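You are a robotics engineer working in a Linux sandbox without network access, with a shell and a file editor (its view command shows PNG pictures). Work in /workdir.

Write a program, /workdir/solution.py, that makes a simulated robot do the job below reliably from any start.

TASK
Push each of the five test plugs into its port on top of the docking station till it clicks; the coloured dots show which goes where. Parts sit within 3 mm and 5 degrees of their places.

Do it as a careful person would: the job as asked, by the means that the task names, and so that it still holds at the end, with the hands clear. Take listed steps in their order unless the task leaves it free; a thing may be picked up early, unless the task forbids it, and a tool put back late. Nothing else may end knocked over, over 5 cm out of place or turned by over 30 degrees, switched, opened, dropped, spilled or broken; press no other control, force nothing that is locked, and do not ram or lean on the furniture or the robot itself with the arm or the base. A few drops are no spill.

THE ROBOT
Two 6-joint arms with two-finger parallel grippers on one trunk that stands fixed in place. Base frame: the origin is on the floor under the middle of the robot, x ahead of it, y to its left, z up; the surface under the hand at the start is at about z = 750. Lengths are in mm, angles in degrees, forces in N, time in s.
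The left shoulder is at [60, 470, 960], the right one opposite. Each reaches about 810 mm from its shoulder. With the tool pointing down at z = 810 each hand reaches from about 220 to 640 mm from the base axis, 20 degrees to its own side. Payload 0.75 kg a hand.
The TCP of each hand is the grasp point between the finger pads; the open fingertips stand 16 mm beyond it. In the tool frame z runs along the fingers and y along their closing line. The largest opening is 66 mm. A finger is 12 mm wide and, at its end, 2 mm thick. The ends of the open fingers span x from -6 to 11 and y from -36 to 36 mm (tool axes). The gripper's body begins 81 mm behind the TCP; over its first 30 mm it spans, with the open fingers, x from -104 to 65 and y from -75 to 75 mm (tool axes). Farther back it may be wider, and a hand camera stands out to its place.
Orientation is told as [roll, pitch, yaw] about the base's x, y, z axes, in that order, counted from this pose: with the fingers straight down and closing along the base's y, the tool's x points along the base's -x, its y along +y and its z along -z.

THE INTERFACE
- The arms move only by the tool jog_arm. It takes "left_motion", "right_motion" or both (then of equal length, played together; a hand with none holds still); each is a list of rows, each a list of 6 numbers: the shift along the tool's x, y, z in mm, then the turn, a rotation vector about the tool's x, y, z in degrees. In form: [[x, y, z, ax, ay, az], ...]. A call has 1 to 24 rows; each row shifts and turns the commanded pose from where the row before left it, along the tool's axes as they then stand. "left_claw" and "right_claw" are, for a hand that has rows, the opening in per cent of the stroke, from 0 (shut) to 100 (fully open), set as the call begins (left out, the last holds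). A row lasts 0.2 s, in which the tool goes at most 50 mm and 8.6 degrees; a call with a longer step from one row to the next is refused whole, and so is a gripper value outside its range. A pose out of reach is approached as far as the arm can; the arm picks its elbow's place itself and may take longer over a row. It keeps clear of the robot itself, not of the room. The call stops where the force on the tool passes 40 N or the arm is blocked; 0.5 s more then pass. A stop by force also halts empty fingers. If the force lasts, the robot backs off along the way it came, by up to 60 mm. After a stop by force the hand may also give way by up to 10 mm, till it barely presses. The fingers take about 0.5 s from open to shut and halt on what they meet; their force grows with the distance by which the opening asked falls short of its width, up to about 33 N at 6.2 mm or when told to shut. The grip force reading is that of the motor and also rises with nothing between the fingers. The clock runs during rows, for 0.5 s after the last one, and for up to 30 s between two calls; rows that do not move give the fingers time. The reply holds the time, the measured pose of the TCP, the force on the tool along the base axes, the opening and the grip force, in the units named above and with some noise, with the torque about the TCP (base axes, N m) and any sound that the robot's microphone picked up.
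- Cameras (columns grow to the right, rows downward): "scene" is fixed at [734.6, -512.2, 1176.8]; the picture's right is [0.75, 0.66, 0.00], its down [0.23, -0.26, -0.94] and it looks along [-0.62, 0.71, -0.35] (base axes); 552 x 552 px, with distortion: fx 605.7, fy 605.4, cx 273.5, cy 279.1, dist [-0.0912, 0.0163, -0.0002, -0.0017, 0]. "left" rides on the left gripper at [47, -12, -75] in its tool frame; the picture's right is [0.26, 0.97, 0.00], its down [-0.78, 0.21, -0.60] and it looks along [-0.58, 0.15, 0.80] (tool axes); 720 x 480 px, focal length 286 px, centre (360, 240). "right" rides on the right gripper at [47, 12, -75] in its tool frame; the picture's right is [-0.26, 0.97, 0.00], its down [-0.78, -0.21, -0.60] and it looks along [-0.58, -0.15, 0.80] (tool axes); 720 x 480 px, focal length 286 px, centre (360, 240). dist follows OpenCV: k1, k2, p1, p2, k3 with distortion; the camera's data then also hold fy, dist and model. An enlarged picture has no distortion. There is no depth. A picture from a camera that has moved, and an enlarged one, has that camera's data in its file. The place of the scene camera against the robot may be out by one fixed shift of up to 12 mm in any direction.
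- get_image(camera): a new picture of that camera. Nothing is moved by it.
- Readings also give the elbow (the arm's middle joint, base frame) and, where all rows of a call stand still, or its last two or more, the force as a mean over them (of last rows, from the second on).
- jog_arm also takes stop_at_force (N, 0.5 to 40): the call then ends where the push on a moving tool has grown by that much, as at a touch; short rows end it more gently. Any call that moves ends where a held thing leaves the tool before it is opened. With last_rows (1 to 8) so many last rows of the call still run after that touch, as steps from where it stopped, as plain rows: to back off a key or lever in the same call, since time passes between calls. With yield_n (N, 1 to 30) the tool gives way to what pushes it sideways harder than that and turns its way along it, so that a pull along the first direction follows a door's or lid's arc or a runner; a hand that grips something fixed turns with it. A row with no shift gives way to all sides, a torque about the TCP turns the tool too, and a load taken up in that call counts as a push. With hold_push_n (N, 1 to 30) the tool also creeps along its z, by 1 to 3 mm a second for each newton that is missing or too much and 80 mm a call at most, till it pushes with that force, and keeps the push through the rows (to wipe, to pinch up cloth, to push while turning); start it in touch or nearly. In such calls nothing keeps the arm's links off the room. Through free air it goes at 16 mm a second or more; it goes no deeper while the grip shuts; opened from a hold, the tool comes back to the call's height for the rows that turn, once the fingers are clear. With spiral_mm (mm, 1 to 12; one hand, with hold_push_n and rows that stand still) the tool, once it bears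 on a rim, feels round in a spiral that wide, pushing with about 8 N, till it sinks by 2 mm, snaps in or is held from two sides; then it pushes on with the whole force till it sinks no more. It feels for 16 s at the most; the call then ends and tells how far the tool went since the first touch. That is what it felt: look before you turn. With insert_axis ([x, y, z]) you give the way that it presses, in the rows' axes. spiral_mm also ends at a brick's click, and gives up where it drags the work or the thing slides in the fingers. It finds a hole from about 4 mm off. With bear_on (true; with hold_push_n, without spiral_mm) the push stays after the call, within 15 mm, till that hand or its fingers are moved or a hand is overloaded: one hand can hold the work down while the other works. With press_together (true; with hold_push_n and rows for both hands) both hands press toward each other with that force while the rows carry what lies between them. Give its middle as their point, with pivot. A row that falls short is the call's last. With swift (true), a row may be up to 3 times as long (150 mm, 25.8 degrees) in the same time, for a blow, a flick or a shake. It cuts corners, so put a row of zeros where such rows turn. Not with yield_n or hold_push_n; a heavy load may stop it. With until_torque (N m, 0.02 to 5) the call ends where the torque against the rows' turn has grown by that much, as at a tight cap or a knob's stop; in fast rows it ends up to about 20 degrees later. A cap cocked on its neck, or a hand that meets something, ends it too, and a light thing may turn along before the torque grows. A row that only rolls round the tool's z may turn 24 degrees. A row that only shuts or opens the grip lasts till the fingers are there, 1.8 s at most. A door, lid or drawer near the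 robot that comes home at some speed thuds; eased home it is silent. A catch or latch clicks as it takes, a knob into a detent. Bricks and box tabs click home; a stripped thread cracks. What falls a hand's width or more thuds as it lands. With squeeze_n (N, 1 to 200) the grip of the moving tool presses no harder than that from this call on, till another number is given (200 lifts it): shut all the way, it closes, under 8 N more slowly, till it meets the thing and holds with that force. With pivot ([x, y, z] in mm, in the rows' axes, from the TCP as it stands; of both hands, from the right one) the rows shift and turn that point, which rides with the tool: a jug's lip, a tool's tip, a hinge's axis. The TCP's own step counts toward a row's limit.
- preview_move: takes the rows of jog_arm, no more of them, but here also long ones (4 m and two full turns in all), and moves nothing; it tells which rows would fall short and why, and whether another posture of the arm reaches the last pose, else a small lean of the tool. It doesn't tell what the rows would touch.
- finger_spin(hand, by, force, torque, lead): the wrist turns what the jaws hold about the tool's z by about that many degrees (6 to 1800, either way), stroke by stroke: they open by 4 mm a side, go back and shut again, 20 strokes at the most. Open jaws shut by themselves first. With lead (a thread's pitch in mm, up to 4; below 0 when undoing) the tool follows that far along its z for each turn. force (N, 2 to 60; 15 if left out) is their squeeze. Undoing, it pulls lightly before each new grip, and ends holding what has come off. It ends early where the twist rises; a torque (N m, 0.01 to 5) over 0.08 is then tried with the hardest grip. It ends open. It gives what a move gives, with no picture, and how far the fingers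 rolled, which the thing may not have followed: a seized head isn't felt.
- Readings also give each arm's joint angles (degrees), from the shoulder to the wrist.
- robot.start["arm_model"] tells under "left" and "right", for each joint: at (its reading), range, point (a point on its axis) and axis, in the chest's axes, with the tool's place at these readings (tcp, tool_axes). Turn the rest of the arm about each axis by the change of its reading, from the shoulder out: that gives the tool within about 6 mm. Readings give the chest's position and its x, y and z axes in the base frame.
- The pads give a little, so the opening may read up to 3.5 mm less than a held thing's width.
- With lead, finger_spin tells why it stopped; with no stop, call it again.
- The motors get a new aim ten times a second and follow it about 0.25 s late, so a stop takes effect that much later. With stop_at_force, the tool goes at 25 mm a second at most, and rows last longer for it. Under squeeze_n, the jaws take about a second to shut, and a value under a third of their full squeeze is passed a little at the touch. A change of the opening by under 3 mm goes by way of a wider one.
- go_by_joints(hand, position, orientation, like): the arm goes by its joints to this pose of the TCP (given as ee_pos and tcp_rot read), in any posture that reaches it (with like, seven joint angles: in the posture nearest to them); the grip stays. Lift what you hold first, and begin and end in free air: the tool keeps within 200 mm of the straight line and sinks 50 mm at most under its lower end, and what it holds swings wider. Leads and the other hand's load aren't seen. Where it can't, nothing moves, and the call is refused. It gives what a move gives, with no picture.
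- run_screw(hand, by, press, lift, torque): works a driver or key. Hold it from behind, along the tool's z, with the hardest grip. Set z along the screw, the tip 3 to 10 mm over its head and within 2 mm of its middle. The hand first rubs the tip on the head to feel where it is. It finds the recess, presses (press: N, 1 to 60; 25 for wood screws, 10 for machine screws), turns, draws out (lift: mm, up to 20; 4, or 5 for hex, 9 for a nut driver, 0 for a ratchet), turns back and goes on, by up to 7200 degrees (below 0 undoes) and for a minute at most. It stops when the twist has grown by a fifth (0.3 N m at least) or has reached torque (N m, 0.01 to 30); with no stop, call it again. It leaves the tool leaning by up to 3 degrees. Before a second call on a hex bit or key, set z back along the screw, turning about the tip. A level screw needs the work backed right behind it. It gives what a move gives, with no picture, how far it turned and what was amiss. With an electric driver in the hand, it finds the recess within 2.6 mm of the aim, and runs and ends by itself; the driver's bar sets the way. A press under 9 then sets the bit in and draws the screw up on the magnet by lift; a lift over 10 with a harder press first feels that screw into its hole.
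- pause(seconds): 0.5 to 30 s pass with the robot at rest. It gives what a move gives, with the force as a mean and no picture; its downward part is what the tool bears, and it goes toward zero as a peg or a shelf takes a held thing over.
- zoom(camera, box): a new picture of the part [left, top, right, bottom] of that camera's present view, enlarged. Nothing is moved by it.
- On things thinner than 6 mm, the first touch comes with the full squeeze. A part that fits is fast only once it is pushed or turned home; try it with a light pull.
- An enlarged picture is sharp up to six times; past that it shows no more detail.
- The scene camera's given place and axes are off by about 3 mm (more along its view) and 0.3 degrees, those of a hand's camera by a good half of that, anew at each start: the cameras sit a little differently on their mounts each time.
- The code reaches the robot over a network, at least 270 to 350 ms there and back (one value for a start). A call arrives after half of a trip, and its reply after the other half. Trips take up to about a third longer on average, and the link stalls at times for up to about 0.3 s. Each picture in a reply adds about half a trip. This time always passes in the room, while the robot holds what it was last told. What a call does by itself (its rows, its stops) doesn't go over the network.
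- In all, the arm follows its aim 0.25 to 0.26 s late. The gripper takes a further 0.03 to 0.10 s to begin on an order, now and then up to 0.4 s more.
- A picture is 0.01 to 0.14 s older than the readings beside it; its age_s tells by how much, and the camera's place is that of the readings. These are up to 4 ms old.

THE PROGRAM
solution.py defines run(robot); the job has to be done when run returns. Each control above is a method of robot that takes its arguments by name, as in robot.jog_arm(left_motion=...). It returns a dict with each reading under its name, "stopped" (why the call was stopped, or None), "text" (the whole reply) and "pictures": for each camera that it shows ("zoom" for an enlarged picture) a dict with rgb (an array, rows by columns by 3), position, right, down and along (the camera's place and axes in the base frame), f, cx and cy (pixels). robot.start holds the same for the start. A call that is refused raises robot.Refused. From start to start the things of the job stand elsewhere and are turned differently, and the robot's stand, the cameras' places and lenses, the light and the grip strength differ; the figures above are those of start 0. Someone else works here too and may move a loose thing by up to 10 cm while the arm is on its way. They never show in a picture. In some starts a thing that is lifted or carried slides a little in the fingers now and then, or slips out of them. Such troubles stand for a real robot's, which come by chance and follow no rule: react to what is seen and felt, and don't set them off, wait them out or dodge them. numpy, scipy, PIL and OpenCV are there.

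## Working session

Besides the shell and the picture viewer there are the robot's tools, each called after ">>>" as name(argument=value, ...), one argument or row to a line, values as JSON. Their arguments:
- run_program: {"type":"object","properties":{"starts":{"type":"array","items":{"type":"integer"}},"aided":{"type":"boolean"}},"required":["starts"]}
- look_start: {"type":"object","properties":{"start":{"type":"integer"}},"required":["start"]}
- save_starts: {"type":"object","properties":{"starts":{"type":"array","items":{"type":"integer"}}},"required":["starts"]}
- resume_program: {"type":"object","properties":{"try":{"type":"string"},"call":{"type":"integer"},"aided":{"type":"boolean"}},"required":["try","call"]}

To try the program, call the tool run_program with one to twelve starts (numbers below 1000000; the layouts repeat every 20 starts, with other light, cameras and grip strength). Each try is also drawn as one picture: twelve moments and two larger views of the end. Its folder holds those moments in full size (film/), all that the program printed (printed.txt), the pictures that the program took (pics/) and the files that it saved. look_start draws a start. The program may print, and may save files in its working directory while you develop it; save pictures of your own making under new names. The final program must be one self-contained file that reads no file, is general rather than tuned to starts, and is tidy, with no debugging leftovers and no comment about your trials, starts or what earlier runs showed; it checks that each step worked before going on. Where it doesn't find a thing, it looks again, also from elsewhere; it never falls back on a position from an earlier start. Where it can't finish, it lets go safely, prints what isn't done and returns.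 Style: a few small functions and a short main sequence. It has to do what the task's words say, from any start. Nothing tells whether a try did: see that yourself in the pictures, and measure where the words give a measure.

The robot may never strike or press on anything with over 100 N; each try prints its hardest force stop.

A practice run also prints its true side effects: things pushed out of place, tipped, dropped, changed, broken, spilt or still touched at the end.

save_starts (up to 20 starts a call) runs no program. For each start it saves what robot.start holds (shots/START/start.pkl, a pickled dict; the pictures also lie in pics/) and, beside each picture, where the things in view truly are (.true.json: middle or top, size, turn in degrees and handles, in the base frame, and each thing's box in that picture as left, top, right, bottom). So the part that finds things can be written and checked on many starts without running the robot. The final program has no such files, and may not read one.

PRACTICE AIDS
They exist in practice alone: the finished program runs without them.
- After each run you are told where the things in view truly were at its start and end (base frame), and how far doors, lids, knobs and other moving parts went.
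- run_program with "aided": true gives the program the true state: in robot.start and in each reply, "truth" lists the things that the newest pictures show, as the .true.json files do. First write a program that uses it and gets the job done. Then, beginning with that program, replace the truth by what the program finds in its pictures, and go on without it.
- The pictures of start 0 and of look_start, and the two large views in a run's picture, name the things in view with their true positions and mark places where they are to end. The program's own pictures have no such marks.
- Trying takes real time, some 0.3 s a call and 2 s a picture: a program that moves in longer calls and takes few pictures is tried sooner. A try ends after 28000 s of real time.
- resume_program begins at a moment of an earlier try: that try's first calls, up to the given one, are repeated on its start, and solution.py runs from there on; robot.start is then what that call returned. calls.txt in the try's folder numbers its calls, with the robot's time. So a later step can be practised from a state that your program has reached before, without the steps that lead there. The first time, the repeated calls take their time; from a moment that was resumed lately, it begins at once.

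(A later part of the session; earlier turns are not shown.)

View /workdir/runs/032_start8736/film.png

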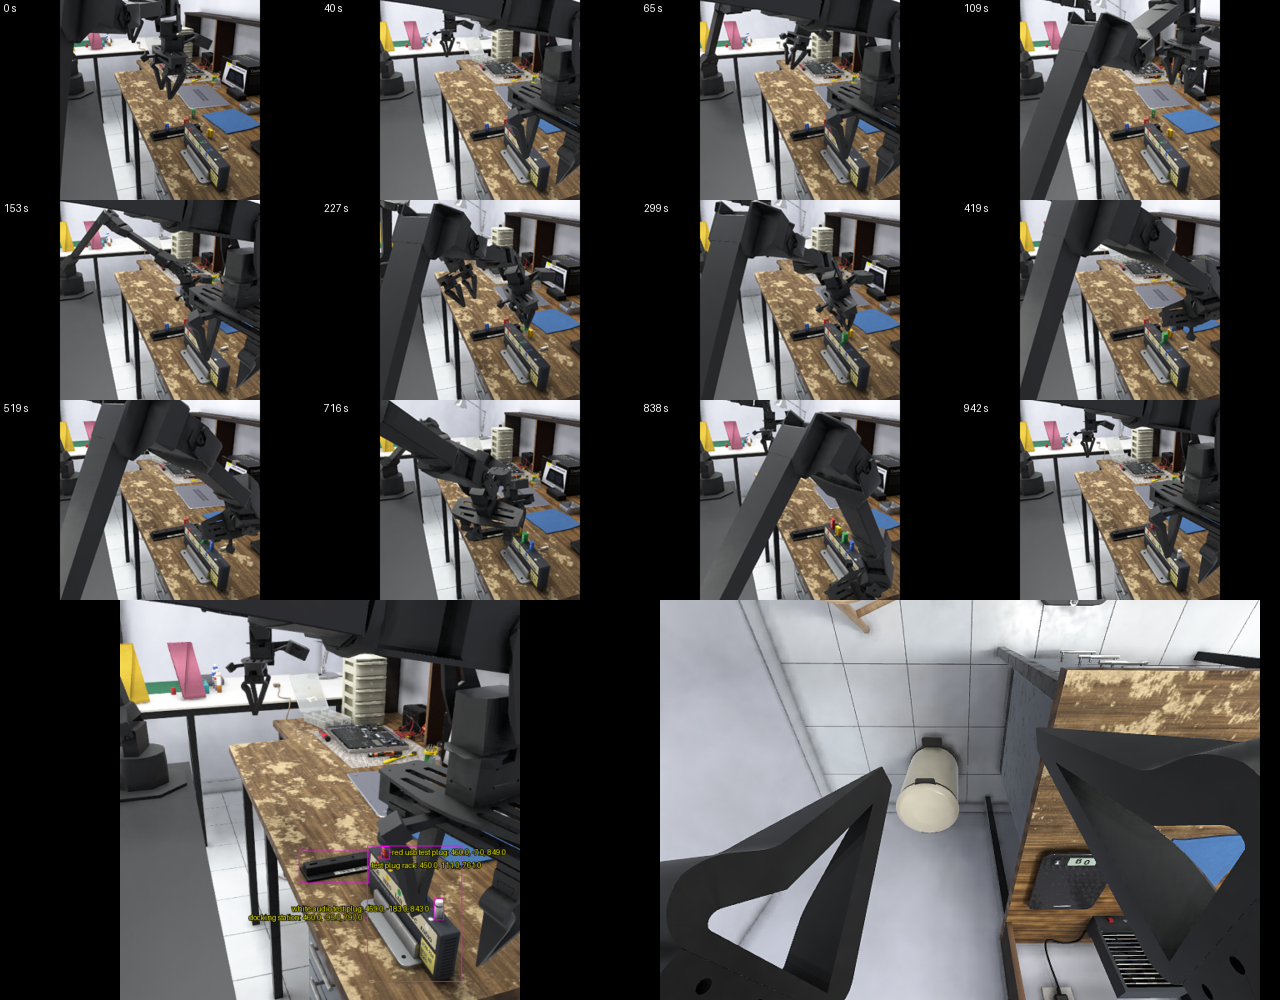

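>>> run_program(
  starts=[12000,13121,14242,15363,16484,17605,18726,19847,20968,22089],
)

```text
start 12000: the program ran to its end; ended at 742 s after 332 calls; force stops 0; side effects: none; picture: runs/033_start12000/film.png
truly, at the start (base frame, mm): red usb test plug middle [421.0, 27.0, 784.0], turned 1.0 degrees; yellow video test plug middle [241.0, 34.0, 768.0], turned -62.0 degrees; green network test plug middle [481.0, 89.0, 771.0], turned 102.0 degrees; blue charging test plug middle [341.0, 27.0, 783.0], turned 1.0 degrees; white audio test plug middle [331.0, 192.0, 755.0], turned 160.0 degrees; docking station middle [360.0, -145.0, 797.0], turned -90.0 degrees; test plug rack middle [381.0, 27.0, 761.0], turned 1.0 degrees
truly, at the end (base frame, mm): red usb test plug middle [360.0, -60.0, 849.0], turned -90.0 degrees; yellow video test plug middle [360.0, -104.0, 846.0], turned -90.0 degrees; green network test plug middle [360.0, -148.0, 845.0], turned 90.0 degrees; blue charging test plug middle [359.0, -192.0, 847.0], turned 92.0 degrees; white audio test plug middle [359.0, -236.0, 843.0], turned 95.0 degrees; docking station middle [360.0, -148.0, 797.0], turned -90.0 degrees; laptop bottom cover middle [610.0, 393.0, 752.0], turned -95.0 degrees; kitchen scale tare button middle [584.0, -240.0, 769.0], slid to -0.0 (shut 0.0, open 2.0)
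truly, parts that move: kitchen scale tare button slides from 0 (shut) to 2 (open) mm: -0 at the start, -0 to -0 on the way, -0 at the end; fume fan rotor turns from 0 (shut) to 360 (open) degrees: -0 at the start, -0 to -0 on the way, -0 at the end; fume fan switch slides from 0 (shut) to 12 (open) mm: 0 at the start, 0 to 0 on the way, 0 at the end
All five plugs clicked home.

start 13121: the program ran to its end; ended at 795 s after 387 calls; force stops 0; side effects: none; picture: runs/033_start13121/film.png
truly, at the start (base frame, mm): red usb test plug middle [407.0, 55.0, 784.0], turned 0.0 degrees; yellow video test plug middle [244.0, 56.0, 768.0], turned -32.0 degrees; green network test plug middle [461.0, -41.0, 771.0], turned -79.0 degrees; blue charging test plug middle [327.0, 55.0, 783.0], turned 0.0 degrees; white audio test plug middle [466.0, -112.0, 755.0], turned -63.0 degrees; docking station middle [360.0, -145.0, 797.0], turned -90.0 degrees; kitchen scale tare button middle [584.0, -240.0, 769.0], slid to -0.0 (shut 0.0, open 2.0); test plug rack middle [367.0, 55.0, 761.0], turned 0.0 degrees; kitchen scale middle [670.0, -185.0, 759.0], turned -90.0 degrees; microfibre cloth middle [613.0, 88.0, 753.0]
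truly, at the end (base frame, mm): red usb test plug middle [360.0, -58.0, 849.0], turned -91.0 degrees; yellow video test plug middle [360.0, -102.0, 846.0], turned -90.0 degrees; green network test plug middle [360.0, -146.0, 845.0], turned -90.0 degrees; blue charging test plug middle [360.0, -190.0, 847.0], turned 90.0 degrees; white audio test plug middle [359.0, -234.0, 843.0], turned 64.0 degrees; docking station middle [360.0, -146.0, 797.0], turned -90.0 degrees; laptop bottom cover middle [610.0, 393.0, 752.0], turned -95.0 degrees; kitchen scale tare button middle [584.0, -240.0, 769.0], slid to -0.0 (shut 0.0, open 2.0); test plug rack middle [367.0, 54.0, 761.0], turned 0.0 degrees
truly, parts that move: kitchen scale tare button slides from 0 (shut) to 2 (open) mm: -0 at the start, -0 to -0 on the way, -0 at the end; fume fan switch slides from 0 (shut) to 12 (open) mm: 0 at the start, 0 to 0 on the way, 0 at the end; fume fan rotor turns from 0 (shut) to 360 (open) degrees: -0 at the start, -0 to -0 on the way, -0 at the end
All five plugs clicked home.

start 14242: the program ran to its end; ended at 784 s after 397 calls; force stops 0; side effects: none; picture: runs/033_start14242/film.png
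truly, at the start (base frame, mm): red usb test plug middle [492.0, 44.0, 784.0], turned 5.0 degrees; yellow video test plug middle [489.0, 112.0, 768.0], turned 66.0 degrees; green network test plug middle [391.0, 120.0, 771.0], turned 63.0 degrees; blue charging test plug middle [412.0, 37.0, 783.0], turned 5.0 degrees; white audio test plug middle [557.0, 174.0, 755.0], turned 20.0 degrees; docking station middle [460.0, -145.0, 797.0], turned -90.0 degrees; test plug rack middle [452.0, 41.0, 761.0], turned 5.0 degrees; kitchen scale tare button middle [684.0, -240.0, 769.0], slid to -0.0 (shut 0.0, open 2.0)
truly, at the end (base frame, mm): red usb test plug middle [460.0, -57.0, 849.0], turned -90.0 degrees; yellow video test plug middle [460.0, -101.0, 846.0], turned 91.0 degrees; green network test plug middle [460.0, -145.0, 845.0], turned 90.0 degrees; blue charging test plug middle [460.0, -189.0, 847.0], turned 90.0 degrees; white audio test plug middle [460.0, -233.0, 843.0], turned 114.0 degrees; docking station middle [460.0, -145.0, 797.0], turned -90.0 degrees
truly, parts that move: kitchen scale tare button slides from 0 (shut) to 2 (open) mm: -0 at the start, -0 to -0 on the way, -0 at the end; tools drawer slides from 0 (shut) to 380 (open) mm: 0 at the start, 0 to 0 on the way, 0 at the end; cables drawer slides from 0 (shut) to 380 (open) mm: 0 at the start, 0 to 0 on the way, 0 at the end; drives drawer slides from 0 (shut) to 380 (open) mm: 0 at the start, 0 to 0 on the way, 0 at the end; fume fan switch slides from 0 (shut) to 12 (open) mm: 0 at the start, 0 to 0 on the way, 0 at the end
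All five plugs clicked home.

start 15363: the program ran to its end; ended at 802 s after 368 calls; force stops 0; side effects: none; picture: runs/033_start15363/film.png
truly, at the start (base frame, mm): red usb test plug middle [440.0, 28.0, 784.0], turned -6.0 degrees; yellow video test plug middle [369.0, 74.0, 758.0], turned 175.0 degrees; green network test plug middle [412.0, 136.0, 771.0], turned -101.0 degrees; blue charging test plug middle [360.0, 37.0, 783.0], turned -6.0 degrees; white audio test plug middle [261.0, -16.0, 755.0], turned 43.0 degrees; docking station middle [360.0, -145.0, 797.0], turned -90.0 degrees; test plug rack middle [400.0, 32.0, 761.0], turned -6.0 degrees; kitchen scale tare button middle [584.0, -240.0, 769.0], slid to -0.0 (shut 0.0, open 2.0); microfibre cloth middle [613.0, 88.0, 753.0]; kitchen scale middle [670.0, -185.0, 759.0], turned -90.0 degrees
truly, at the end (base frame, mm): red usb test plug middle [360.0, -57.0, 849.0], turned -90.0 degrees; yellow video test plug middle [360.0, -102.0, 846.0], turned -90.0 degrees; green network test plug middle [360.0, -145.0, 844.0], turned -90.0 degrees; blue charging test plug middle [360.0, -190.0, 847.0], turned 90.0 degrees; white audio test plug middle [360.0, -233.0, 843.0], turned 71.0 degrees; docking station middle [360.0, -145.0, 797.0], turned -90.0 degrees; laptop bottom cover middle [610.0, 393.0, 752.0], turned -95.0 degrees; kitchen scale tare button middle [584.0, -240.0, 769.0], slid to -0.0 (shut 0.0, open 2.0)
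truly, parts that move: kitchen scale tare button slides from 0 (shut) to 2 (open) mm: -0 at the start, -0 to -0 on the way, -0 at the end; fume fan switch slides from 0 (shut) to 12 (open) mm: 0 at the start, 0 to 0 on the way, 0 at the end; fume fan rotor turns from 0 (shut) to 360 (open) degrees: -0 at the start, -0 to -0 on the way, -0 at the end
All five plugs clicked home.

start 16484: the program ran to its end; ended at 616 s after 277 calls; force stops 0; side effects: none; picture: runs/033_start16484/film.png
truly, at the start (base frame, mm): red usb test plug middle [407.0, 155.0, 784.0], turned 0.0 degrees; yellow video test plug middle [252.0, 93.0, 768.0], turned 179.0 degrees; green network test plug middle [398.0, 194.0, 771.0], turned -154.0 degrees; blue charging test plug middle [327.0, 155.0, 783.0], turned 0.0 degrees; white audio test plug middle [335.0, 228.0, 755.0], turned 170.0 degrees; docking station middle [360.0, -45.0, 797.0], turned -90.0 degrees; test plug rack middle [367.0, 155.0, 761.0], turned 0.0 degrees; laptop bottom cover middle [610.0, 493.0, 752.0], turned -95.0 degrees; microfibre cloth middle [613.0, 188.0, 753.0]; kitchen scale tare button middle [584.0, -140.0, 769.0], slid to -0.0 (shut 0.0, open 2.0)
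truly, at the end (base frame, mm): red usb test plug middle [360.0, 43.0, 849.0], turned -90.0 degrees; yellow video test plug middle [359.0, -1.0, 846.0], turned 91.0 degrees; green network test plug middle [360.0, -45.0, 845.0], turned -90.0 degrees; blue charging test plug middle [360.0, -89.0, 847.0], turned -89.0 degrees; white audio test plug middle [360.0, -133.0, 843.0], turned 34.0 degrees; test plug rack middle [367.0, 154.0, 761.0], turned 1.0 degrees; laptop bottom cover middle [610.0, 493.0, 752.0], turned -95.0 degrees; docking station middle [360.0, -45.0, 797.0], turned -90.0 degrees; microfibre cloth middle [613.0, 188.0, 753.0]
truly, parts that move: kitchen scale tare button slides from 0 (shut) to 2 (open) mm: -0 at the start, -0 to -0 on the way, -0 at the end; fume fan switch slides from 0 (shut) to 12 (open) mm: 0 at the start, 0 to 0 on the way, 0 at the end
All five plugs clicked home.

start 17605: the program ran to its end; ended at 653 s after 313 calls; force stops 0; side effects: none; picture: runs/033_start17605/film.png
truly, at the start (base frame, mm): red usb test plug middle [404.0, 142.0, 784.0], turned -1.0 degrees; yellow video test plug middle [347.0, 198.0, 768.0], turned -152.0 degrees; green network test plug middle [430.0, 292.0, 771.0], turned -30.0 degrees; blue charging test plug middle [324.0, 144.0, 783.0], turned -1.0 degrees; white audio test plug middle [381.0, 271.0, 755.0], turned 166.0 degrees; docking station middle [360.0, -45.0, 797.0], turned -90.0 degrees; test plug rack middle [364.0, 143.0, 761.0], turned -1.0 degrees; laptop bottom cover middle [610.0, 493.0, 752.0], turned -95.0 degrees; kitchen scale tare button middle [584.0, -140.0, 769.0], slid to -0.0 (shut 0.0, open 2.0)
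truly, at the end (base frame, mm): red usb test plug middle [360.0, 43.0, 849.0], turned -90.0 degrees; yellow video test plug middle [360.0, 0.0, 846.0], turned 91.0 degrees; green network test plug middle [360.0, -45.0, 844.0], turned -89.0 degrees; blue charging test plug middle [360.0, -89.0, 847.0], turned -90.0 degrees; white audio test plug middle [360.0, -133.0, 843.0], turned 63.0 degrees; test plug rack middle [364.0, 143.0, 761.0], turned -1.0 degrees; laptop bottom cover middle [610.0, 493.0, 752.0], turned -95.0 degrees; docking station middle [360.0, -45.0, 797.0], turned -90.0 degrees; kitchen scale tare button middle [584.0, -140.0, 769.0], slid to -0.0 (shut 0.0, open 2.0); microfibre cloth middle [613.0, 188.0, 753.0]
truly, parts that move: kitchen scale tare button slides from 0 (shut) to 2 (open) mm: -0 at the start, -0 to -0 on the way, -0 at the end; fume fan switch slides from 0 (shut) to 12 (open) mm: 0 at the start, 0 to 0 on the way, 0 at the end
All five plugs clicked home.

start 18726: the program ran to its end; ended at 814 s after 411 calls; force stops 0; side effects: none; picture: runs/033_start18726/film.png
truly, at the start (base frame, mm): red usb test plug middle [435.0, 42.0, 784.0], turned 2.0 degrees; yellow video test plug middle [496.0, -76.0, 768.0], turned -125.0 degrees; green network test plug middle [446.0, -21.0, 771.0], turned -14.0 degrees; blue charging test plug middle [355.0, 39.0, 783.0], turned 2.0 degrees; white audio test plug middle [528.0, -125.0, 755.0], turned 155.0 degrees; test plug rack middle [395.0, 41.0, 761.0], turned 2.0 degrees; docking station middle [410.0, -195.0, 797.0], turned -90.0 degrees; kitchen scale tare button middle [634.0, -290.0, 769.0], slid to -0.0 (shut 0.0, open 2.0); kitchen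 scale middle [720.0, -235.0, 759.0], turned -90.0 degrees; microfibre cloth middle [663.0, 38.0, 753.0]
truly, at the end (base frame, mm): red usb test plug middle [410.0, -107.0, 849.0], turned -90.0 degrees; yellow video test plug middle [410.0, -152.0, 846.0], turned -90.0 degrees; green network test plug middle [410.0, -196.0, 845.0], turned 88.0 degrees; blue charging test plug middle [410.0, -240.0, 847.0], turned -90.0 degrees; white audio test plug middle [409.0, -283.0, 843.0], turned 73.0 degrees; docking station middle [410.0, -195.0, 797.0], turned -90.0 degrees; kitchen scale tare button middle [634.0, -290.0, 769.0], slid to -0.0 (shut 0.0, open 2.0); laptop bottom cover middle [660.0, 343.0, 752.0], turned -95.0 degrees; test plug rack middle [395.0, 41.0, 761.0], turned 2.0 degrees
truly, parts that move: kitchen scale tare button slides from 0 (shut) to 2 (open) mm: -0 at the start, -0 to -0 on the way, -0 at the end; fume fan switch slides from 0 (shut) to 12 (open) mm: 0 at the start, 0 to 0 on the way, 0 at the end; fume fan rotor turns from 0 (shut) to 360 (open) degrees: -0 at the start, -0 to -0 on the way, -0 at the end
All five plugs clicked home.

start 19847: the program ran to its end; ended at 745 s after 320 calls; force stops 0; side effects: none; picture: runs/033_start19847/film.png
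truly, at the start (base frame, mm): red usb test plug middle [447.0, 129.0, 784.0], turned 0.0 degrees; yellow video test plug middle [394.0, 183.0, 768.0], turned -167.0 degrees; green network test plug middle [392.0, 67.0, 771.0], turned -168.0 degrees; blue charging test plug middle [367.0, 128.0, 783.0], turned 0.0 degrees; white audio test plug middle [289.0, -36.0, 755.0], turned -106.0 degrees; docking station middle [410.0, -95.0, 797.0], turned -90.0 degrees; test plug rack middle [407.0, 128.0, 761.0], turned 0.0 degrees
truly, at the end (base frame, mm): red usb test plug middle [410.0, -7.0, 849.0], turned -90.0 degrees; yellow video test plug middle [410.0, -51.0, 846.0], turned -89.0 degrees; green network test plug middle [410.0, -95.0, 845.0], turned 90.0 degrees; blue charging test plug middle [410.0, -140.0, 847.0], turned -90.0 degrees; white audio test plug middle [410.0, -183.0, 843.0], turned -27.0 degrees; test plug rack middle [407.0, 128.0, 761.0], turned 1.0 degrees; docking station middle [410.0, -95.0, 797.0], turned -90.0 degrees; laptop bottom cover middle [660.0, 443.0, 752.0], turned -95.0 degrees; kitchen scale tare button middle [634.0, -190.0, 769.0], slid to -0.0 (shut 0.0, open 2.0)
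truly, parts that move: kitchen scale tare button slides from 0 (shut) to 2 (open) mm: -0 at the start, -0 to -0 on the way, -0 at the end; drives drawer slides from 0 (shut) to 380 (open) mm: 0 at the start, 0 to 0 on the way, 0 at the end; fume fan switch slides from 0 (shut) to 12 (open) mm: 0 at the start, 0 to 0 on the way, 0 at the end
The white plug: it did not show where it had been.
All five plugs clicked home.

start 20968: the program ran to its end; ended at 711 s after 339 calls; force stops 0; side effects: none; picture: runs/033_start20968/film.png
truly, at the start (base frame, mm): red usb test plug middle [499.0, 121.0, 784.0], turned 2.0 degrees; yellow video test plug middle [524.0, 176.0, 768.0], turned 144.0 degrees; green network test plug middle [340.0, 178.0, 771.0], turned -33.0 degrees; blue charging test plug middle [419.0, 119.0, 783.0], turned 2.0 degrees; white audio test plug middle [324.0, -5.0, 755.0], turned 176.0 degrees; docking station middle [410.0, -95.0, 797.0], turned -90.0 degrees; test plug rack middle [459.0, 120.0, 761.0], turned 2.0 degrees; kitchen scale tare button middle [634.0, -190.0, 769.0], slid to -0.0 (shut 0.0, open 2.0)
truly, at the end (base frame, mm): red usb test plug middle [410.0, -7.0, 849.0], turned -90.0 degrees; yellow video test plug middle [410.0, -51.0, 846.0], turned 90.0 degrees; green network test plug middle [410.0, -96.0, 845.0], turned -90.0 degrees; blue charging test plug middle [410.0, -140.0, 847.0], turned -91.0 degrees; white audio test plug middle [410.0, -184.0, 843.0], turned -1.0 degrees; docking station middle [410.0, -96.0, 797.0], turned -90.0 degrees; test plug rack middle [459.0, 123.0, 761.0], turned 3.0 degrees; laptop bottom cover middle [660.0, 443.0, 752.0], turned -95.0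 degrees
truly, parts that move: kitchen scale tare button slides from 0 (shut) to 2 (open) mm: -0 at the start, -0 to -0 on the way, -0 at the end; tools drawer slides from 0 (shut) to 380 (open) mm: 0 at the start, 0 to 0 on the way, 0 at the end; cables drawer slides from 0 (shut) to 380 (open) mm: 0 at the start, 0 to 0 on the way, 0 at the end; drives drawer slides from 0 (shut) to 380 (open) mm: 0 at the start, 0 to 0 on the way, 0 at the end; fume fan rotor turns from 0 (shut) to 360 (open) degrees: -0 at the start, -0 to -0 on the way, -0 at the end; fume fan switch slides from 0 (shut) to 12 (open) mm: 0 at the start, 0 to 0 on the way, 0 at the end
All five plugs clicked home.

start 22089: the program ran to its end; ended at 744 s after 343 calls; force stops 0; side effects: none; picture: runs/033_start22089/film.png
truly, at the start (base frame, mm): red usb test plug middle [442.0, 34.0, 784.0], turned -8.0 degrees; yellow video test plug middle [455.0, 116.0, 768.0], turned 176.0 degrees; green network test plug middle [274.0, -28.0, 771.0], turned 74.0 degrees; blue charging test plug middle [363.0, 46.0, 783.0], turned -8.0 degrees; white audio test plug middle [304.0, 106.0, 755.0], turned -81.0 degrees; docking station middle [360.0, -145.0, 797.0], turned -90.0 degrees; test plug rack middle [403.0, 40.0, 761.0], turned -8.0 degrees; kitchen scale tare button middle [584.0, -240.0, 769.0], slid to -0.0 (shut 0.0, open 2.0); microfibre cloth middle [613.0, 88.0, 753.0]; kitchen scale middle [670.0, -185.0, 759.0], turned -90.0 degrees
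truly, at the end (base frame, mm): red usb test plug middle [360.0, -57.0, 849.0], turned -91.0 degrees; yellow video test plug middle [360.0, -102.0, 846.0], turned 90.0 degrees; green network test plug middle [360.0, -146.0, 845.0], turned 89.0 degrees; blue charging test plug middle [360.0, -189.0, 847.0], turned 90.0 degrees; white audio test plug middle [360.0, -233.0, 843.0], turned 57.0 degrees; docking station middle [360.0, -145.0, 797.0], turned -90.0 degrees; laptop bottom cover middle [610.0, 393.0, 752.0], turned -95.0 degrees; kitchen scale tare button middle [584.0, -240.0, 769.0], slid to -0.0 (shut 0.0, open 2.0); test plug rack middle [401.0, 41.0, 761.0], turned -7.0 degrees
truly, parts that move: kitchen scale tare button slides from 0 (shut) to 2 (open) mm: -0 at the start, -0 to -0 on the way, -0 at the end; fume fan rotor turns from 0 (shut) to 360 (open) degrees: -0 at the start, -0 to -0 on the way, -0 at the end; fume fan switch slides from 0 (shut) to 12 (open) mm: 0 at the start, 0 to 0 on the way, 0 at the end
All five plugs clicked home.
```

```bash
cd /workdir; head -5 runs/033_start12000/calls.txt | cut -c1-250; ls runs/033_start12000 runs/033_start12000/pics | tail -20; grep -il "thud\|heard" runs/03[23]_*/calls.txt | wc -l; grep -h . runs/03[23]_*/printed.txt | sort | uniq -c; grep -n "#" solution.py | cut -c1-150
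```

```text
1 0.3 s zoom
2 5.2 s jog_arm
3 5.6 s zoom
4 6.3 s zoom
5 12.2 s jog_arm
366_zoom.json
366_zoom.png
367_zoom.json
367_zoom.png
368_zoom.json
368_zoom.png
369_zoom.json
369_zoom.png
370_zoom.json
370_zoom.png
371_zoom.json
371_zoom.png
372_zoom.json
372_zoom.png
373_zoom.json
373_zoom.png
375_zoom.json
375_zoom.png
376_zoom.json
376_zoom.png
0
     20 All five plugs clicked home.
      2 The white plug: it did not show where it had been.
24:# A plug's frame: origin where the tip leaves the body, z towards its back, x along its wide side.
25:# The dock's frame: origin in the middle of its top, y along the row of ports, z up.
26:# A colour is its hue, how far the hue may be off, and its least saturation.
42:# ---------------------------------------------------------------- geometry
128:# ---------------------------------------------------------------- pictures
218:# Edge points of a model, found in a picture: each lies `miss` mm off along its normal, and a
219:# pixel there is 1 / scale mm. Blur makes bright edges (`swell`) seem to stand further out.
264:# ---------------------------------------------------------------- the dock
366:# ---------------------------------------------------------------- the plugs
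661:# ---------------------------------------------------------------- the arms
664:STIFFNESS = np.array([3800, 3800, 4400, 2600, 2600, 1500])  # N mm per degree
666:# The outline of an open finger as its camera sees it, in the tool's axes with y counted from the pad.
776:        self.errors = np.zeros(9)           # of the six joint readings and of the camera's place
778:        self.aim = self.q + play(self.q)[0]  # the joint angles that the motors strive for
782:        self.held = None                    # the pose in the tool's frame of the plug that it holds
783:        self.source = None                  # the tool's pose when it took that plug
981:# ---------------------------------------------------------------- planning
991:# `grasp` is the tool's pose in the plug's frame; `target` is the plug's pose at the end.
1197:# ---------------------------------------------------------------- the work place
1199:# From where the table is searched: the hand, and its place from the dock.
1202:# From where the dock is seen to calibrate a hand: the place along it, and the tool's swivel and lean.
1204:# Scores of a sight of a plug.
1246:        self.plugs = {}                     # their poses, as far as they are known
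1247:        self.seated = {}                    # those in their ports, and whether they have clicked
1249:        self.ground = None                  # a grid of points at the table's height
1250:        self.table = False                  # which of them have been seen to be bare table
1416:# ---------------------------------------------------------------- taking a plug
1528:# ---------------------------------------------------------------- plugging in
1696:# ---------------------------------------------------------------- the job
```

```bash
cd /workdir; python3 - <<'E'
import glob,cv2,numpy as np
rows=[]
for r in ('033_start12000','033_start19847','032_start8736'):
    fs=sorted(glob.glob(f'runs/{r}/pics/*_zoom.png'))[-11:]
    rows.append(np.hstack([cv2.resize(cv2.imread(f),(390,260)) for f in (fs[0],fs[1],fs[7],fs[9])]))
cv2.imwrite('v/m.jpg',np.vstack(rows))
E
```

```text
(no output)
```

View /workdir/v/m.jpg

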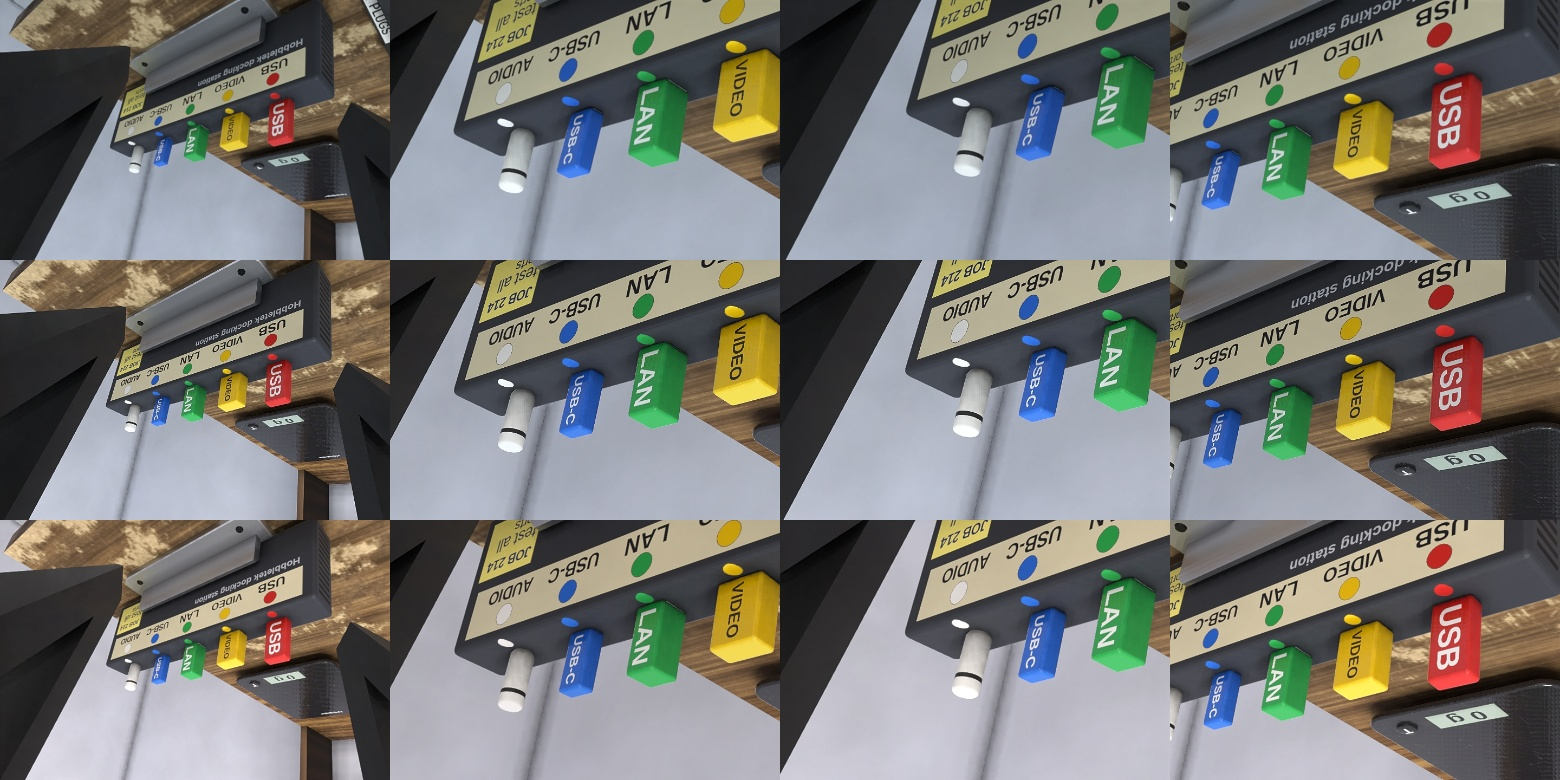

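>>> run_program(
  starts=[31416,52710,64832,77715,88856,99930,123401,234517,345606,456703,567802,678908],
)

```text
start 31416: the program ran to its end; ended at 960 s after 414 calls; force stops 0; side effects: none; picture: runs/034_start31416/film.png
truly, at the start (base frame, mm): red usb test plug middle [490.0, 112.0, 784.0], turned 2.0 degrees; yellow video test plug middle [557.0, 41.0, 768.0], turned -72.0 degrees; green network test plug middle [564.0, 210.0, 771.0], turned 161.0 degrees; blue charging test plug middle [410.0, 109.0, 783.0], turned 2.0 degrees; white audio test plug middle [565.0, -43.0, 755.0], turned 97.0 degrees; docking station middle [460.0, -95.0, 797.0], turned -90.0 degrees; test plug rack middle [450.0, 111.0, 761.0], turned 2.0 degrees; kitchen scale tare button middle [684.0, -190.0, 769.0], slid to -0.0 (shut 0.0, open 2.0)
truly, at the end (base frame, mm): red usb test plug middle [461.0, -8.0, 849.0], turned -91.0 degrees; yellow video test plug middle [460.0, -51.0, 846.0], turned -89.0 degrees; green network test plug middle [460.0, -95.0, 845.0], turned 90.0 degrees; blue charging test plug middle [460.0, -140.0, 847.0], turned 90.0 degrees; white audio test plug middle [460.0, -183.0, 843.0], turned 109.0 degrees; docking station middle [460.0, -95.0, 797.0], turned -90.0 degrees; test plug rack middle [450.0, 112.0, 761.0], turned 2.0 degrees
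truly, parts that move: kitchen scale tare button slides from 0 (shut) to 2 (open) mm: -0 at the start, -0 to -0 on the way, -0 at the end; cables drawer slides from 0 (shut) to 380 (open) mm: 0 at the start, 0 to 0 on the way, 0 at the end; fume fan rotor turns from 0 (shut) to 360 (open) degrees: -0 at the start, -0 to -0 on the way, -0 at the end; fume fan switch slides from 0 (shut) to 12 (open) mm: 0 at the start, 0 to 0 on the way, 0 at the end
All five plugs clicked home.

start 52710: the program ran to its end; ended at 891 s after 383 calls; force stops 0; side effects: none; picture: runs/034_start52710/film.png
truly, at the start (base frame, mm): red usb test plug middle [448.0, 39.0, 784.0], turned 2.0 degrees; yellow video test plug middle [434.0, 101.0, 768.0], turned -118.0 degrees; green network test plug middle [302.0, -37.0, 771.0], turned 155.0 degrees; blue charging test plug middle [368.0, 37.0, 783.0], turned 2.0 degrees; white audio test plug middle [481.0, 91.0, 755.0], turned 26.0 degrees; docking station middle [360.0, -145.0, 797.0], turned -90.0 degrees; test plug rack middle [408.0, 38.0, 761.0], turned 2.0 degrees; kitchen scale tare button middle [584.0, -240.0, 769.0], slid to -0.0 (shut 0.0, open 2.0); microfibre cloth middle [613.0, 88.0, 753.0]; kitchen scale middle [670.0, -185.0, 759.0], turned -90.0 degrees
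truly, at the end (base frame, mm): red usb test plug middle [360.0, -58.0, 849.0], turned -90.0 degrees; yellow video test plug middle [360.0, -102.0, 846.0], turned -90.0 degrees; green network test plug middle [360.0, -146.0, 845.0], turned 90.0 degrees; blue charging test plug middle [360.0, -190.0, 847.0], turned 90.0 degrees; white audio test plug middle [360.0, -233.0, 843.0], turned 118.0 degrees; docking station middle [360.0, -145.0, 797.0], turned -90.0 degrees; laptop bottom cover middle [610.0, 393.0, 752.0], turned -95.0 degrees; kitchen scale tare button middle [584.0, -240.0, 769.0], slid to -0.0 (shut 0.0, open 2.0)
truly, parts that move: kitchen scale tare button slides from 0 (shut) to 2 (open) mm: -0 at the start, -0 to -0 on the way, -0 at the end; fume fan switch slides from 0 (shut) to 12 (open) mm: 0 at the start, 0 to 0 on the way, 0 at the end; fume fan rotor turns from 0 (shut) to 360 (open) degrees: -0 at the start, -0 to -0 on the way, -0 at the end
All five plugs clicked home.

start 64832: the program ran to its end; ended at 982 s after 436 calls; force stops 0; side effects: none; picture: runs/034_start64832/film.png
truly, at the start (base frame, mm): red usb test plug middle [479.0, 27.0, 784.0], turned 6.0 degrees; yellow video test plug middle [330.0, 55.0, 760.0], turned 3.0 degrees; green network test plug middle [476.0, 109.0, 771.0], turned 30.0 degrees; blue charging test plug middle [399.0, 19.0, 783.0], turned 6.0 degrees; white audio test plug middle [284.0, -129.0, 755.0], turned 116.0 degrees; docking station middle [410.0, -195.0, 797.0], turned -90.0 degrees; test plug rack middle [439.0, 23.0, 761.0], turned 6.0 degrees; microfibre cloth middle [663.0, 38.0, 753.0]; kitchen scale tare button middle [634.0, -290.0, 769.0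], slid to -0.0 (shut 0.0, open 2.0)
truly, at the end (base frame, mm): red usb test plug middle [411.0, -111.0, 849.0], turned -91.0 degrees; yellow video test plug middle [410.0, -155.0, 846.0], turned 90.0 degrees; green network test plug middle [410.0, -199.0, 845.0], turned -91.0 degrees; blue charging test plug middle [410.0, -243.0, 847.0], turned 90.0 degrees; white audio test plug middle [409.0, -287.0, 843.0], turned 176.0 degrees; docking station middle [410.0, -199.0, 797.0], turned -90.0 degrees; kitchen scale tare button middle [634.0, -290.0, 769.0], slid to -0.0 (shut 0.0, open 2.0); laptop bottom cover middle [660.0, 343.0, 752.0], turned -95.0 degrees
truly, parts that move: kitchen scale tare button slides from 0 (shut) to 2 (open) mm: -0 at the start, -0 to -0 on the way, -0 at the end; fume fan switch slides from 0 (shut) to 12 (open) mm: 0 at the start, 0 to 0 on the way, 0 at the end; fume fan rotor turns from 0 (shut) to 360 (open) degrees: -0 at the start, -0 to -0 on the way, -0 at the end
All five plugs clicked home.

start 77715: the program ran to its end; ended at 876 s after 370 calls; force stops 0; side effects: none; picture: runs/034_start77715/film.png
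truly, at the start (base frame, mm): red usb test plug middle [407.0, 5.0, 784.0], turned 0.0 degrees; yellow video test plug middle [361.0, -33.0, 768.0], turned 40.0 degrees; green network test plug middle [283.0, -49.0, 771.0], turned -68.0 degrees; blue charging test plug middle [327.0, 5.0, 783.0], turned 0.0 degrees; white audio test plug middle [477.0, 5.0, 755.0], turned 172.0 degrees; test plug rack middle [367.0, 5.0, 761.0], turned 0.0 degrees; docking station middle [360.0, -195.0, 797.0], turned -90.0 degrees; microfibre cloth middle [613.0, 38.0, 753.0]; kitchen scale tare button middle [584.0, -290.0, 769.0], slid to -0.0 (shut 0.0, open 2.0)
truly, at the end (base frame, mm): red usb test plug middle [360.0, -107.0, 849.0], turned 91.0 degrees; yellow video test plug middle [360.0, -151.0, 846.0], turned 90.0 degrees; green network test plug middle [360.0, -195.0, 845.0], turned -90.0 degrees; blue charging test plug middle [360.0, -239.0, 847.0], turned 90.0 degrees; white audio test plug middle [359.0, -283.0, 843.0], turned -170.0 degrees; docking station middle [360.0, -195.0, 797.0], turned -90.0 degrees; kitchen scale tare button middle [584.0, -290.0, 769.0], slid to -0.0 (shut 0.0, open 2.0); laptop bottom cover middle [610.0, 343.0, 752.0], turned -95.0 degrees
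truly, parts that move: kitchen scale tare button slides from 0 (shut) to 2 (open) mm: -0 at the start, -0 to -0 on the way, -0 at the end; fume fan switch slides from 0 (shut) to 12 (open) mm: 0 at the start, 0 to 0 on the way, 0 at the end; fume fan rotor turns from 0 (shut) to 360 (open) degrees: -0 at the start, -0 to -0 on the way, -0 at the end
All five plugs clicked home.

start 88856: the program ran to its end; ended at 1227 s after 525 calls; force stops 0; side effects: none; picture: runs/034_start88856/film.png
truly, at the start (base frame, mm): red usb test plug middle [490.0, 112.0, 784.0], turned 2.0 degrees; yellow video test plug middle [557.0, 41.0, 768.0], turned -72.0 degrees; green network test plug middle [564.0, 210.0, 771.0], turned 161.0 degrees; blue charging test plug middle [410.0, 109.0, 783.0], turned 2.0 degrees; white audio test plug middle [565.0, -43.0, 755.0], turned 97.0 degrees; docking station middle [460.0, -95.0, 797.0], turned -90.0 degrees; test plug rack middle [450.0, 110.0, 761.0], turned 2.0 degrees; kitchen scale tare button middle [684.0, -190.0, 769.0], slid to -0.0 (shut 0.0, open 2.0)
truly, at the end (base frame, mm): red usb test plug middle [460.0, -9.0, 849.0], turned -90.0 degrees; yellow video test plug middle [460.0, -53.0, 846.0], turned -90.0 degrees; green network test plug middle [460.0, -97.0, 845.0], turned 90.0 degrees; blue charging test plug middle [460.0, -141.0, 847.0], turned 90.0 degrees; white audio test plug middle [460.0, -185.0, 843.0], turned 81.0 degrees; docking station middle [460.0, -97.0, 797.0], turned -90.0 degrees; test plug rack middle [453.0, 109.0, 761.0], turned 3.0 degrees
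truly, parts that move: kitchen scale tare button slides from 0 (shut) to 2 (open) mm: -0 at the start, -0 to -0 on the way, -0 at the end; cables drawer slides from 0 (shut) to 380 (open) mm: 0 at the start, 0 to 0 on the way, 0 at the end; fume fan rotor turns from 0 (shut) to 360 (open) degrees: -0 at the start, -0 to -0 on the way, -0 at the end; fume fan switch slides from 0 (shut) to 12 (open) mm: 0 at the start, 0 to 0 on the way, 0 at the end
The red plug: the docking station has moved.
All five plugs clicked home.

start 99930: the program ran to its end; ended at 912 s after 385 calls; force stops 0; side effects: none; picture: runs/034_start99930/film.png
truly, at the start (base frame, mm): red usb test plug middle [448.0, 39.0, 784.0], turned 2.0 degrees; yellow video test plug middle [434.0, 101.0, 768.0], turned -118.0 degrees; green network test plug middle [302.0, -37.0, 771.0], turned 155.0 degrees; blue charging test plug middle [368.0, 37.0, 783.0], turned 2.0 degrees; white audio test plug middle [481.0, 91.0, 755.0], turned 26.0 degrees; docking station middle [360.0, -145.0, 797.0], turned -90.0 degrees; test plug rack middle [408.0, 38.0, 761.0], turned 2.0 degrees; kitchen scale tare button middle [584.0, -240.0, 769.0], slid to -0.0 (shut 0.0, open 2.0); microfibre cloth middle [613.0, 88.0, 753.0]; laptop bottom cover middle [610.0, 393.0, 752.0], turned -95.0 degrees
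truly, at the end (base frame, mm): red usb test plug middle [360.0, -57.0, 849.0], turned -90.0 degrees; yellow video test plug middle [360.0, -100.0, 846.0], turned -90.0 degrees; green network test plug middle [360.0, -145.0, 845.0], turned 90.0 degrees; blue charging test plug middle [360.0, -189.0, 847.0], turned -90.0 degrees; white audio test plug middle [360.0, -233.0, 843.0], turned -71.0 degrees; docking station middle [360.0, -144.0, 797.0], turned -90.0 degrees; laptop bottom cover middle [610.0, 393.0, 752.0], turned -95.0 degrees; kitchen scale tare button middle [584.0, -240.0, 769.0], slid to -0.0 (shut 0.0, open 2.0)
truly, parts that move: kitchen scale tare button slides from 0 (shut) to 2 (open) mm: -0 at the start, -0 to -0 on the way, -0 at the end; fume fan switch slides from 0 (shut) to 12 (open) mm: 0 at the start, 0 to 0 on the way, 0 at the end; fume fan rotor turns from 0 (shut) to 360 (open) degrees: -0 at the start, -0 to -0 on the way, -0 at the end
The white plug: it did not show where it had been.
All five plugs clicked home.

start 123401: the program ran to its end; ended at 866 s after 370 calls; force stops 0; side effects: none; picture: runs/034_start123401/film.png
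truly, at the start (base frame, mm): red usb test plug middle [407.0, 55.0, 784.0], turned 0.0 degrees; yellow video test plug middle [244.0, 56.0, 768.0], turned -32.0 degrees; green network test plug middle [461.0, -41.0, 771.0], turned -79.0 degrees; blue charging test plug middle [327.0, 55.0, 783.0], turned 0.0 degrees; white audio test plug middle [466.0, -112.0, 755.0], turned -63.0 degrees; docking station middle [360.0, -145.0, 797.0], turned -90.0 degrees; test plug rack middle [367.0, 55.0, 761.0], turned 0.0 degrees; kitchen scale tare button middle [584.0, -240.0, 769.0], slid to -0.0 (shut 0.0, open 2.0); kitchen scale middle [670.0, -185.0, 759.0], turned -90.0 degrees; microfibre cloth middle [613.0, 88.0, 753.0]
truly, at the end (base frame, mm): red usb test plug middle [361.0, -58.0, 849.0], turned -91.0 degrees; yellow video test plug middle [360.0, -102.0, 846.0], turned -91.0 degrees; green network test plug middle [360.0, -146.0, 845.0], turned -90.0 degrees; blue charging test plug middle [360.0, -190.0, 847.0], turned 89.0 degrees; white audio test plug middle [359.0, -234.0, 843.0], turned 66.0 degrees; docking station middle [360.0, -146.0, 797.0], turned -90.0 degrees; laptop bottom cover middle [610.0, 393.0, 752.0], turned -95.0 degrees; kitchen scale tare button middle [584.0, -240.0, 769.0], slid to -0.0 (shut 0.0, open 2.0); test plug rack middle [367.0, 55.0, 761.0], turned 0.0 degrees
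truly, parts that move: kitchen scale tare button slides from 0 (shut) to 2 (open) mm: -0 at the start, -0 to -0 on the way, -0 at the end; fume fan switch slides from 0 (shut) to 12 (open) mm: 0 at the start, 0 to 0 on the way, 0 at the end; fume fan rotor turns from 0 (shut) to 360 (open) degrees: -0 at the start, -0 to -0 on the way, -0 at the end
All five plugs clicked home.

start 234517: the program ran to its end; ended at 818 s after 363 calls; force stops 0; side effects: none; picture: runs/034_start234517/film.png
truly, at the start (base frame, mm): red usb test plug middle [407.0, 55.0, 784.0], turned 0.0 degrees; yellow video test plug middle [449.0, -88.0, 768.0], turned 106.0 degrees; green network test plug middle [273.0, 112.0, 771.0], turned 163.0 degrees; blue charging test plug middle [327.0, 55.0, 783.0], turned 0.0 degrees; white audio test plug middle [471.0, -118.0, 755.0], turned -72.0 degrees; test plug rack middle [367.0, 55.0, 761.0], turned 0.0 degrees; docking station middle [360.0, -145.0, 797.0], turned -90.0 degrees; microfibre cloth middle [613.0, 88.0, 753.0]; laptop bottom cover middle [610.0, 393.0, 752.0], turned -95.0 degrees; kitchen scale tare button middle [584.0, -240.0, 769.0], slid to -0.0 (shut 0.0, open 2.0); steel screw dish middle [750.0, 150.0, 765.0], turned -90.0 degrees
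truly, at the end (base frame, mm): red usb test plug middle [360.0, -58.0, 849.0], turned -90.0 degrees; yellow video test plug middle [360.0, -102.0, 846.0], turned 89.0 degrees; green network test plug middle [360.0, -145.0, 845.0], turned -90.0 degrees; blue charging test plug middle [360.0, -190.0, 847.0], turned -90.0 degrees; white audio test plug middle [360.0, -234.0, 843.0], turned 113.0 degrees; docking station middle [360.0, -146.0, 797.0], turned -90.0 degrees; laptop bottom cover middle [610.0, 393.0, 752.0], turned -95.0 degrees; kitchen scale tare button middle [584.0, -240.0, 769.0], slid to -0.0 (shut 0.0, open 2.0); test plug rack middle [366.0, 56.0, 761.0], turned 1.0 degrees
truly, parts that move: kitchen scale tare button slides from 0 (shut) to 2 (open) mm: -0 at the start, -0 to -0 on the way, -0 at the end; fume fan switch slides from 0 (shut) to 12 (open) mm: 0 at the start, 0 to 0 on the way, 0 at the end; fume fan rotor turns from 0 (shut) to 360 (open) degrees: -0 at the start, -0 to -0 on the way, -0 at the end
All five plugs clicked home.

start 345606: the program ran to its end; ended at 796 s after 346 calls; force stops 0; side effects: none; picture: runs/034_start345606/film.png
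truly, at the start (base frame, mm): red usb test plug middle [435.0, 42.0, 784.0], turned 2.0 degrees; yellow video test plug middle [496.0, -76.0, 768.0], turned -125.0 degrees; green network test plug middle [446.0, -21.0, 771.0], turned -14.0 degrees; blue charging test plug middle [355.0, 39.0, 783.0], turned 2.0 degrees; white audio test plug middle [528.0, -125.0, 755.0], turned 155.0 degrees; docking station middle [410.0, -195.0, 797.0], turned -90.0 degrees; test plug rack middle [395.0, 41.0, 761.0], turned 2.0 degrees; kitchen scale tare button middle [634.0, -290.0, 769.0], slid to -0.0 (shut 0.0, open 2.0); microfibre cloth middle [663.0, 38.0, 753.0]
truly, at the end (base frame, mm): red usb test plug middle [410.0, -107.0, 849.0], turned -90.0 degrees; yellow video test plug middle [410.0, -151.0, 846.0], turned -90.0 degrees; green network test plug middle [410.0, -195.0, 845.0], turned 89.0 degrees; blue charging test plug middle [410.0, -239.0, 847.0], turned -90.0 degrees; white audio test plug middle [409.0, -283.0, 843.0], turned 107.0 degrees; docking station middle [410.0, -195.0, 797.0], turned -90.0 degrees; kitchen scale tare button middle [634.0, -290.0, 769.0], slid to -0.0 (shut 0.0, open 2.0); laptop bottom cover middle [660.0, 343.0, 752.0], turned -95.0 degrees; test plug rack middle [395.0, 41.0, 761.0], turned 2.0 degrees
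truly, parts that move: kitchen scale tare button slides from 0 (shut) to 2 (open) mm: -0 at the start, -0 to -0 on the way, -0 at the end; fume fan switch slides from 0 (shut) to 12 (open) mm: 0 at the start, 0 to 0 on the way, 0 at the end; fume fan rotor turns from 0 (shut) to 360 (open) degrees: -0 at the start, -0 to -0 on the way, -0 at the end
All five plugs clicked home.

start 456703: the program ran to its end; ended at 918 s after 415 calls; force stops 0; side effects: none; picture: runs/034_start456703/film.png
truly, at the start (base frame, mm): red usb test plug middle [440.0, 28.0, 784.0], turned -6.0 degrees; yellow video test plug middle [369.0, 74.0, 758.0], turned 175.0 degrees; green network test plug middle [412.0, 136.0, 771.0], turned -101.0 degrees; blue charging test plug middle [360.0, 37.0, 783.0], turned -6.0 degrees; white audio test plug middle [261.0, -16.0, 755.0], turned 43.0 degrees; docking station middle [360.0, -145.0, 797.0], turned -90.0 degrees; test plug rack middle [400.0, 32.0, 761.0], turned -6.0 degrees; kitchen scale tare button middle [584.0, -240.0, 769.0], slid to -0.0 (shut 0.0, open 2.0); kitchen scale middle [670.0, -185.0, 759.0], turned -90.0 degrees; microfibre cloth middle [613.0, 88.0, 753.0]
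truly, at the end (base frame, mm): red usb test plug middle [360.0, -57.0, 849.0], turned -90.0 degrees; yellow video test plug middle [360.0, -102.0, 846.0], turned -90.0 degrees; green network test plug middle [360.0, -145.0, 845.0], turned -90.0 degrees; blue charging test plug middle [360.0, -190.0, 847.0], turned 90.0 degrees; white audio test plug middle [359.0, -233.0, 843.0], turned 132.0 degrees; docking station middle [360.0, -145.0, 797.0], turned -90.0 degrees; laptop bottom cover middle [610.0, 393.0, 752.0], turned -95.0 degrees; kitchen scale tare button middle [584.0, -240.0, 769.0], slid to -0.0 (shut 0.0, open 2.0)
truly, parts that move: kitchen scale tare button slides from 0 (shut) to 2 (open) mm: -0 at the start, -0 to -0 on the way, -0 at the end; fume fan switch slides from 0 (shut) to 12 (open) mm: 0 at the start, 0 to 0 on the way, 0 at the end; fume fan rotor turns from 0 (shut) to 360 (open) degrees: -0 at the start, -0 to -0 on the way, -0 at the end
All five plugs clicked home.

start 567802: the program ran to its end; ended at 832 s after 364 calls; force stops 0; side effects: none; picture: runs/034_start567802/film.png
truly, at the start (base frame, mm): red usb test plug middle [492.0, 44.0, 784.0], turned 5.0 degrees; yellow video test plug middle [489.0, 112.0, 768.0], turned 66.0 degrees; green network test plug middle [391.0, 120.0, 771.0], turned 63.0 degrees; blue charging test plug middle [412.0, 37.0, 783.0], turned 5.0 degrees; white audio test plug middle [557.0, 174.0, 755.0], turned 20.0 degrees; docking station middle [460.0, -145.0, 797.0], turned -90.0 degrees; test plug rack middle [452.0, 41.0, 761.0], turned 5.0 degrees; kitchen scale tare button middle [684.0, -240.0, 769.0], slid to -0.0 (shut 0.0, open 2.0)
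truly, at the end (base frame, mm): red usb test plug middle [459.0, -58.0, 849.0], turned -93.0 degrees; yellow video test plug middle [460.0, -102.0, 846.0], turned 89.0 degrees; green network test plug middle [460.0, -146.0, 845.0], turned 90.0 degrees; blue charging test plug middle [460.0, -190.0, 847.0], turned 90.0 degrees; white audio test plug middle [460.0, -234.0, 843.0], turned 126.0 degrees; docking station middle [460.0, -146.0, 797.0], turned -90.0 degrees
truly, parts that move: kitchen scale tare button slides from 0 (shut) to 2 (open) mm: -0 at the start, -0 to -0 on the way, -0 at the end; fume fan switch slides from 0 (shut) to 12 (open) mm: 0 at the start, 0 to 0 on the way, 0 at the end; fume fan rotor turns from 0 (shut) to 360 (open) degrees: -0 at the start, -0 to -0 on the way, -0 at the end
All five plugs clicked home.

start 678908: the program ran to its end; ended at 783 s after 339 calls; force stops 0; side effects: none; picture: runs/034_start678908/film.png
truly, at the start (base frame, mm): red usb test plug middle [499.0, 121.0, 784.0], turned 2.0 degrees; yellow video test plug middle [524.0, 176.0, 768.0], turned 144.0 degrees; green network test plug middle [340.0, 178.0, 771.0], turned -33.0 degrees; blue charging test plug middle [419.0, 119.0, 783.0], turned 2.0 degrees; white audio test plug middle [324.0, -5.0, 755.0], turned 176.0 degrees; docking station middle [410.0, -95.0, 797.0], turned -90.0 degrees; test plug rack middle [459.0, 120.0, 761.0], turned 2.0 degrees; kitchen scale tare button middle [634.0, -190.0, 769.0], slid to -0.0 (shut 0.0, open 2.0)
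truly, at the end (base frame, mm): red usb test plug middle [409.0, -7.0, 849.0], turned -89.0 degrees; yellow video test plug middle [410.0, -51.0, 846.0], turned 91.0 degrees; green network test plug middle [410.0, -95.0, 845.0], turned -89.0 degrees; blue charging test plug middle [410.0, -139.0, 847.0], turned -91.0 degrees; white audio test plug middle [410.0, -183.0, 843.0], turned 90.0 degrees; docking station middle [410.0, -95.0, 797.0], turned -90.0 degrees; test plug rack middle [459.0, 121.0, 761.0], turned 2.0 degrees; laptop bottom cover middle [660.0, 443.0, 752.0], turned -95.0 degrees
truly, parts that move: kitchen scale tare button slides from 0 (shut) to 2 (open) mm: -0 at the start, -0 to -0 on the way, -0 at the end; fume fan rotor turns from 0 (shut) to 360 (open) degrees: -0 at the start, -0 to -0 on the way, -0 at the end; fume fan switch slides from 0 (shut) to 12 (open) mm: 0 at the start, 0 to 0 on the way, 0 at the end
All five plugs clicked home.
```

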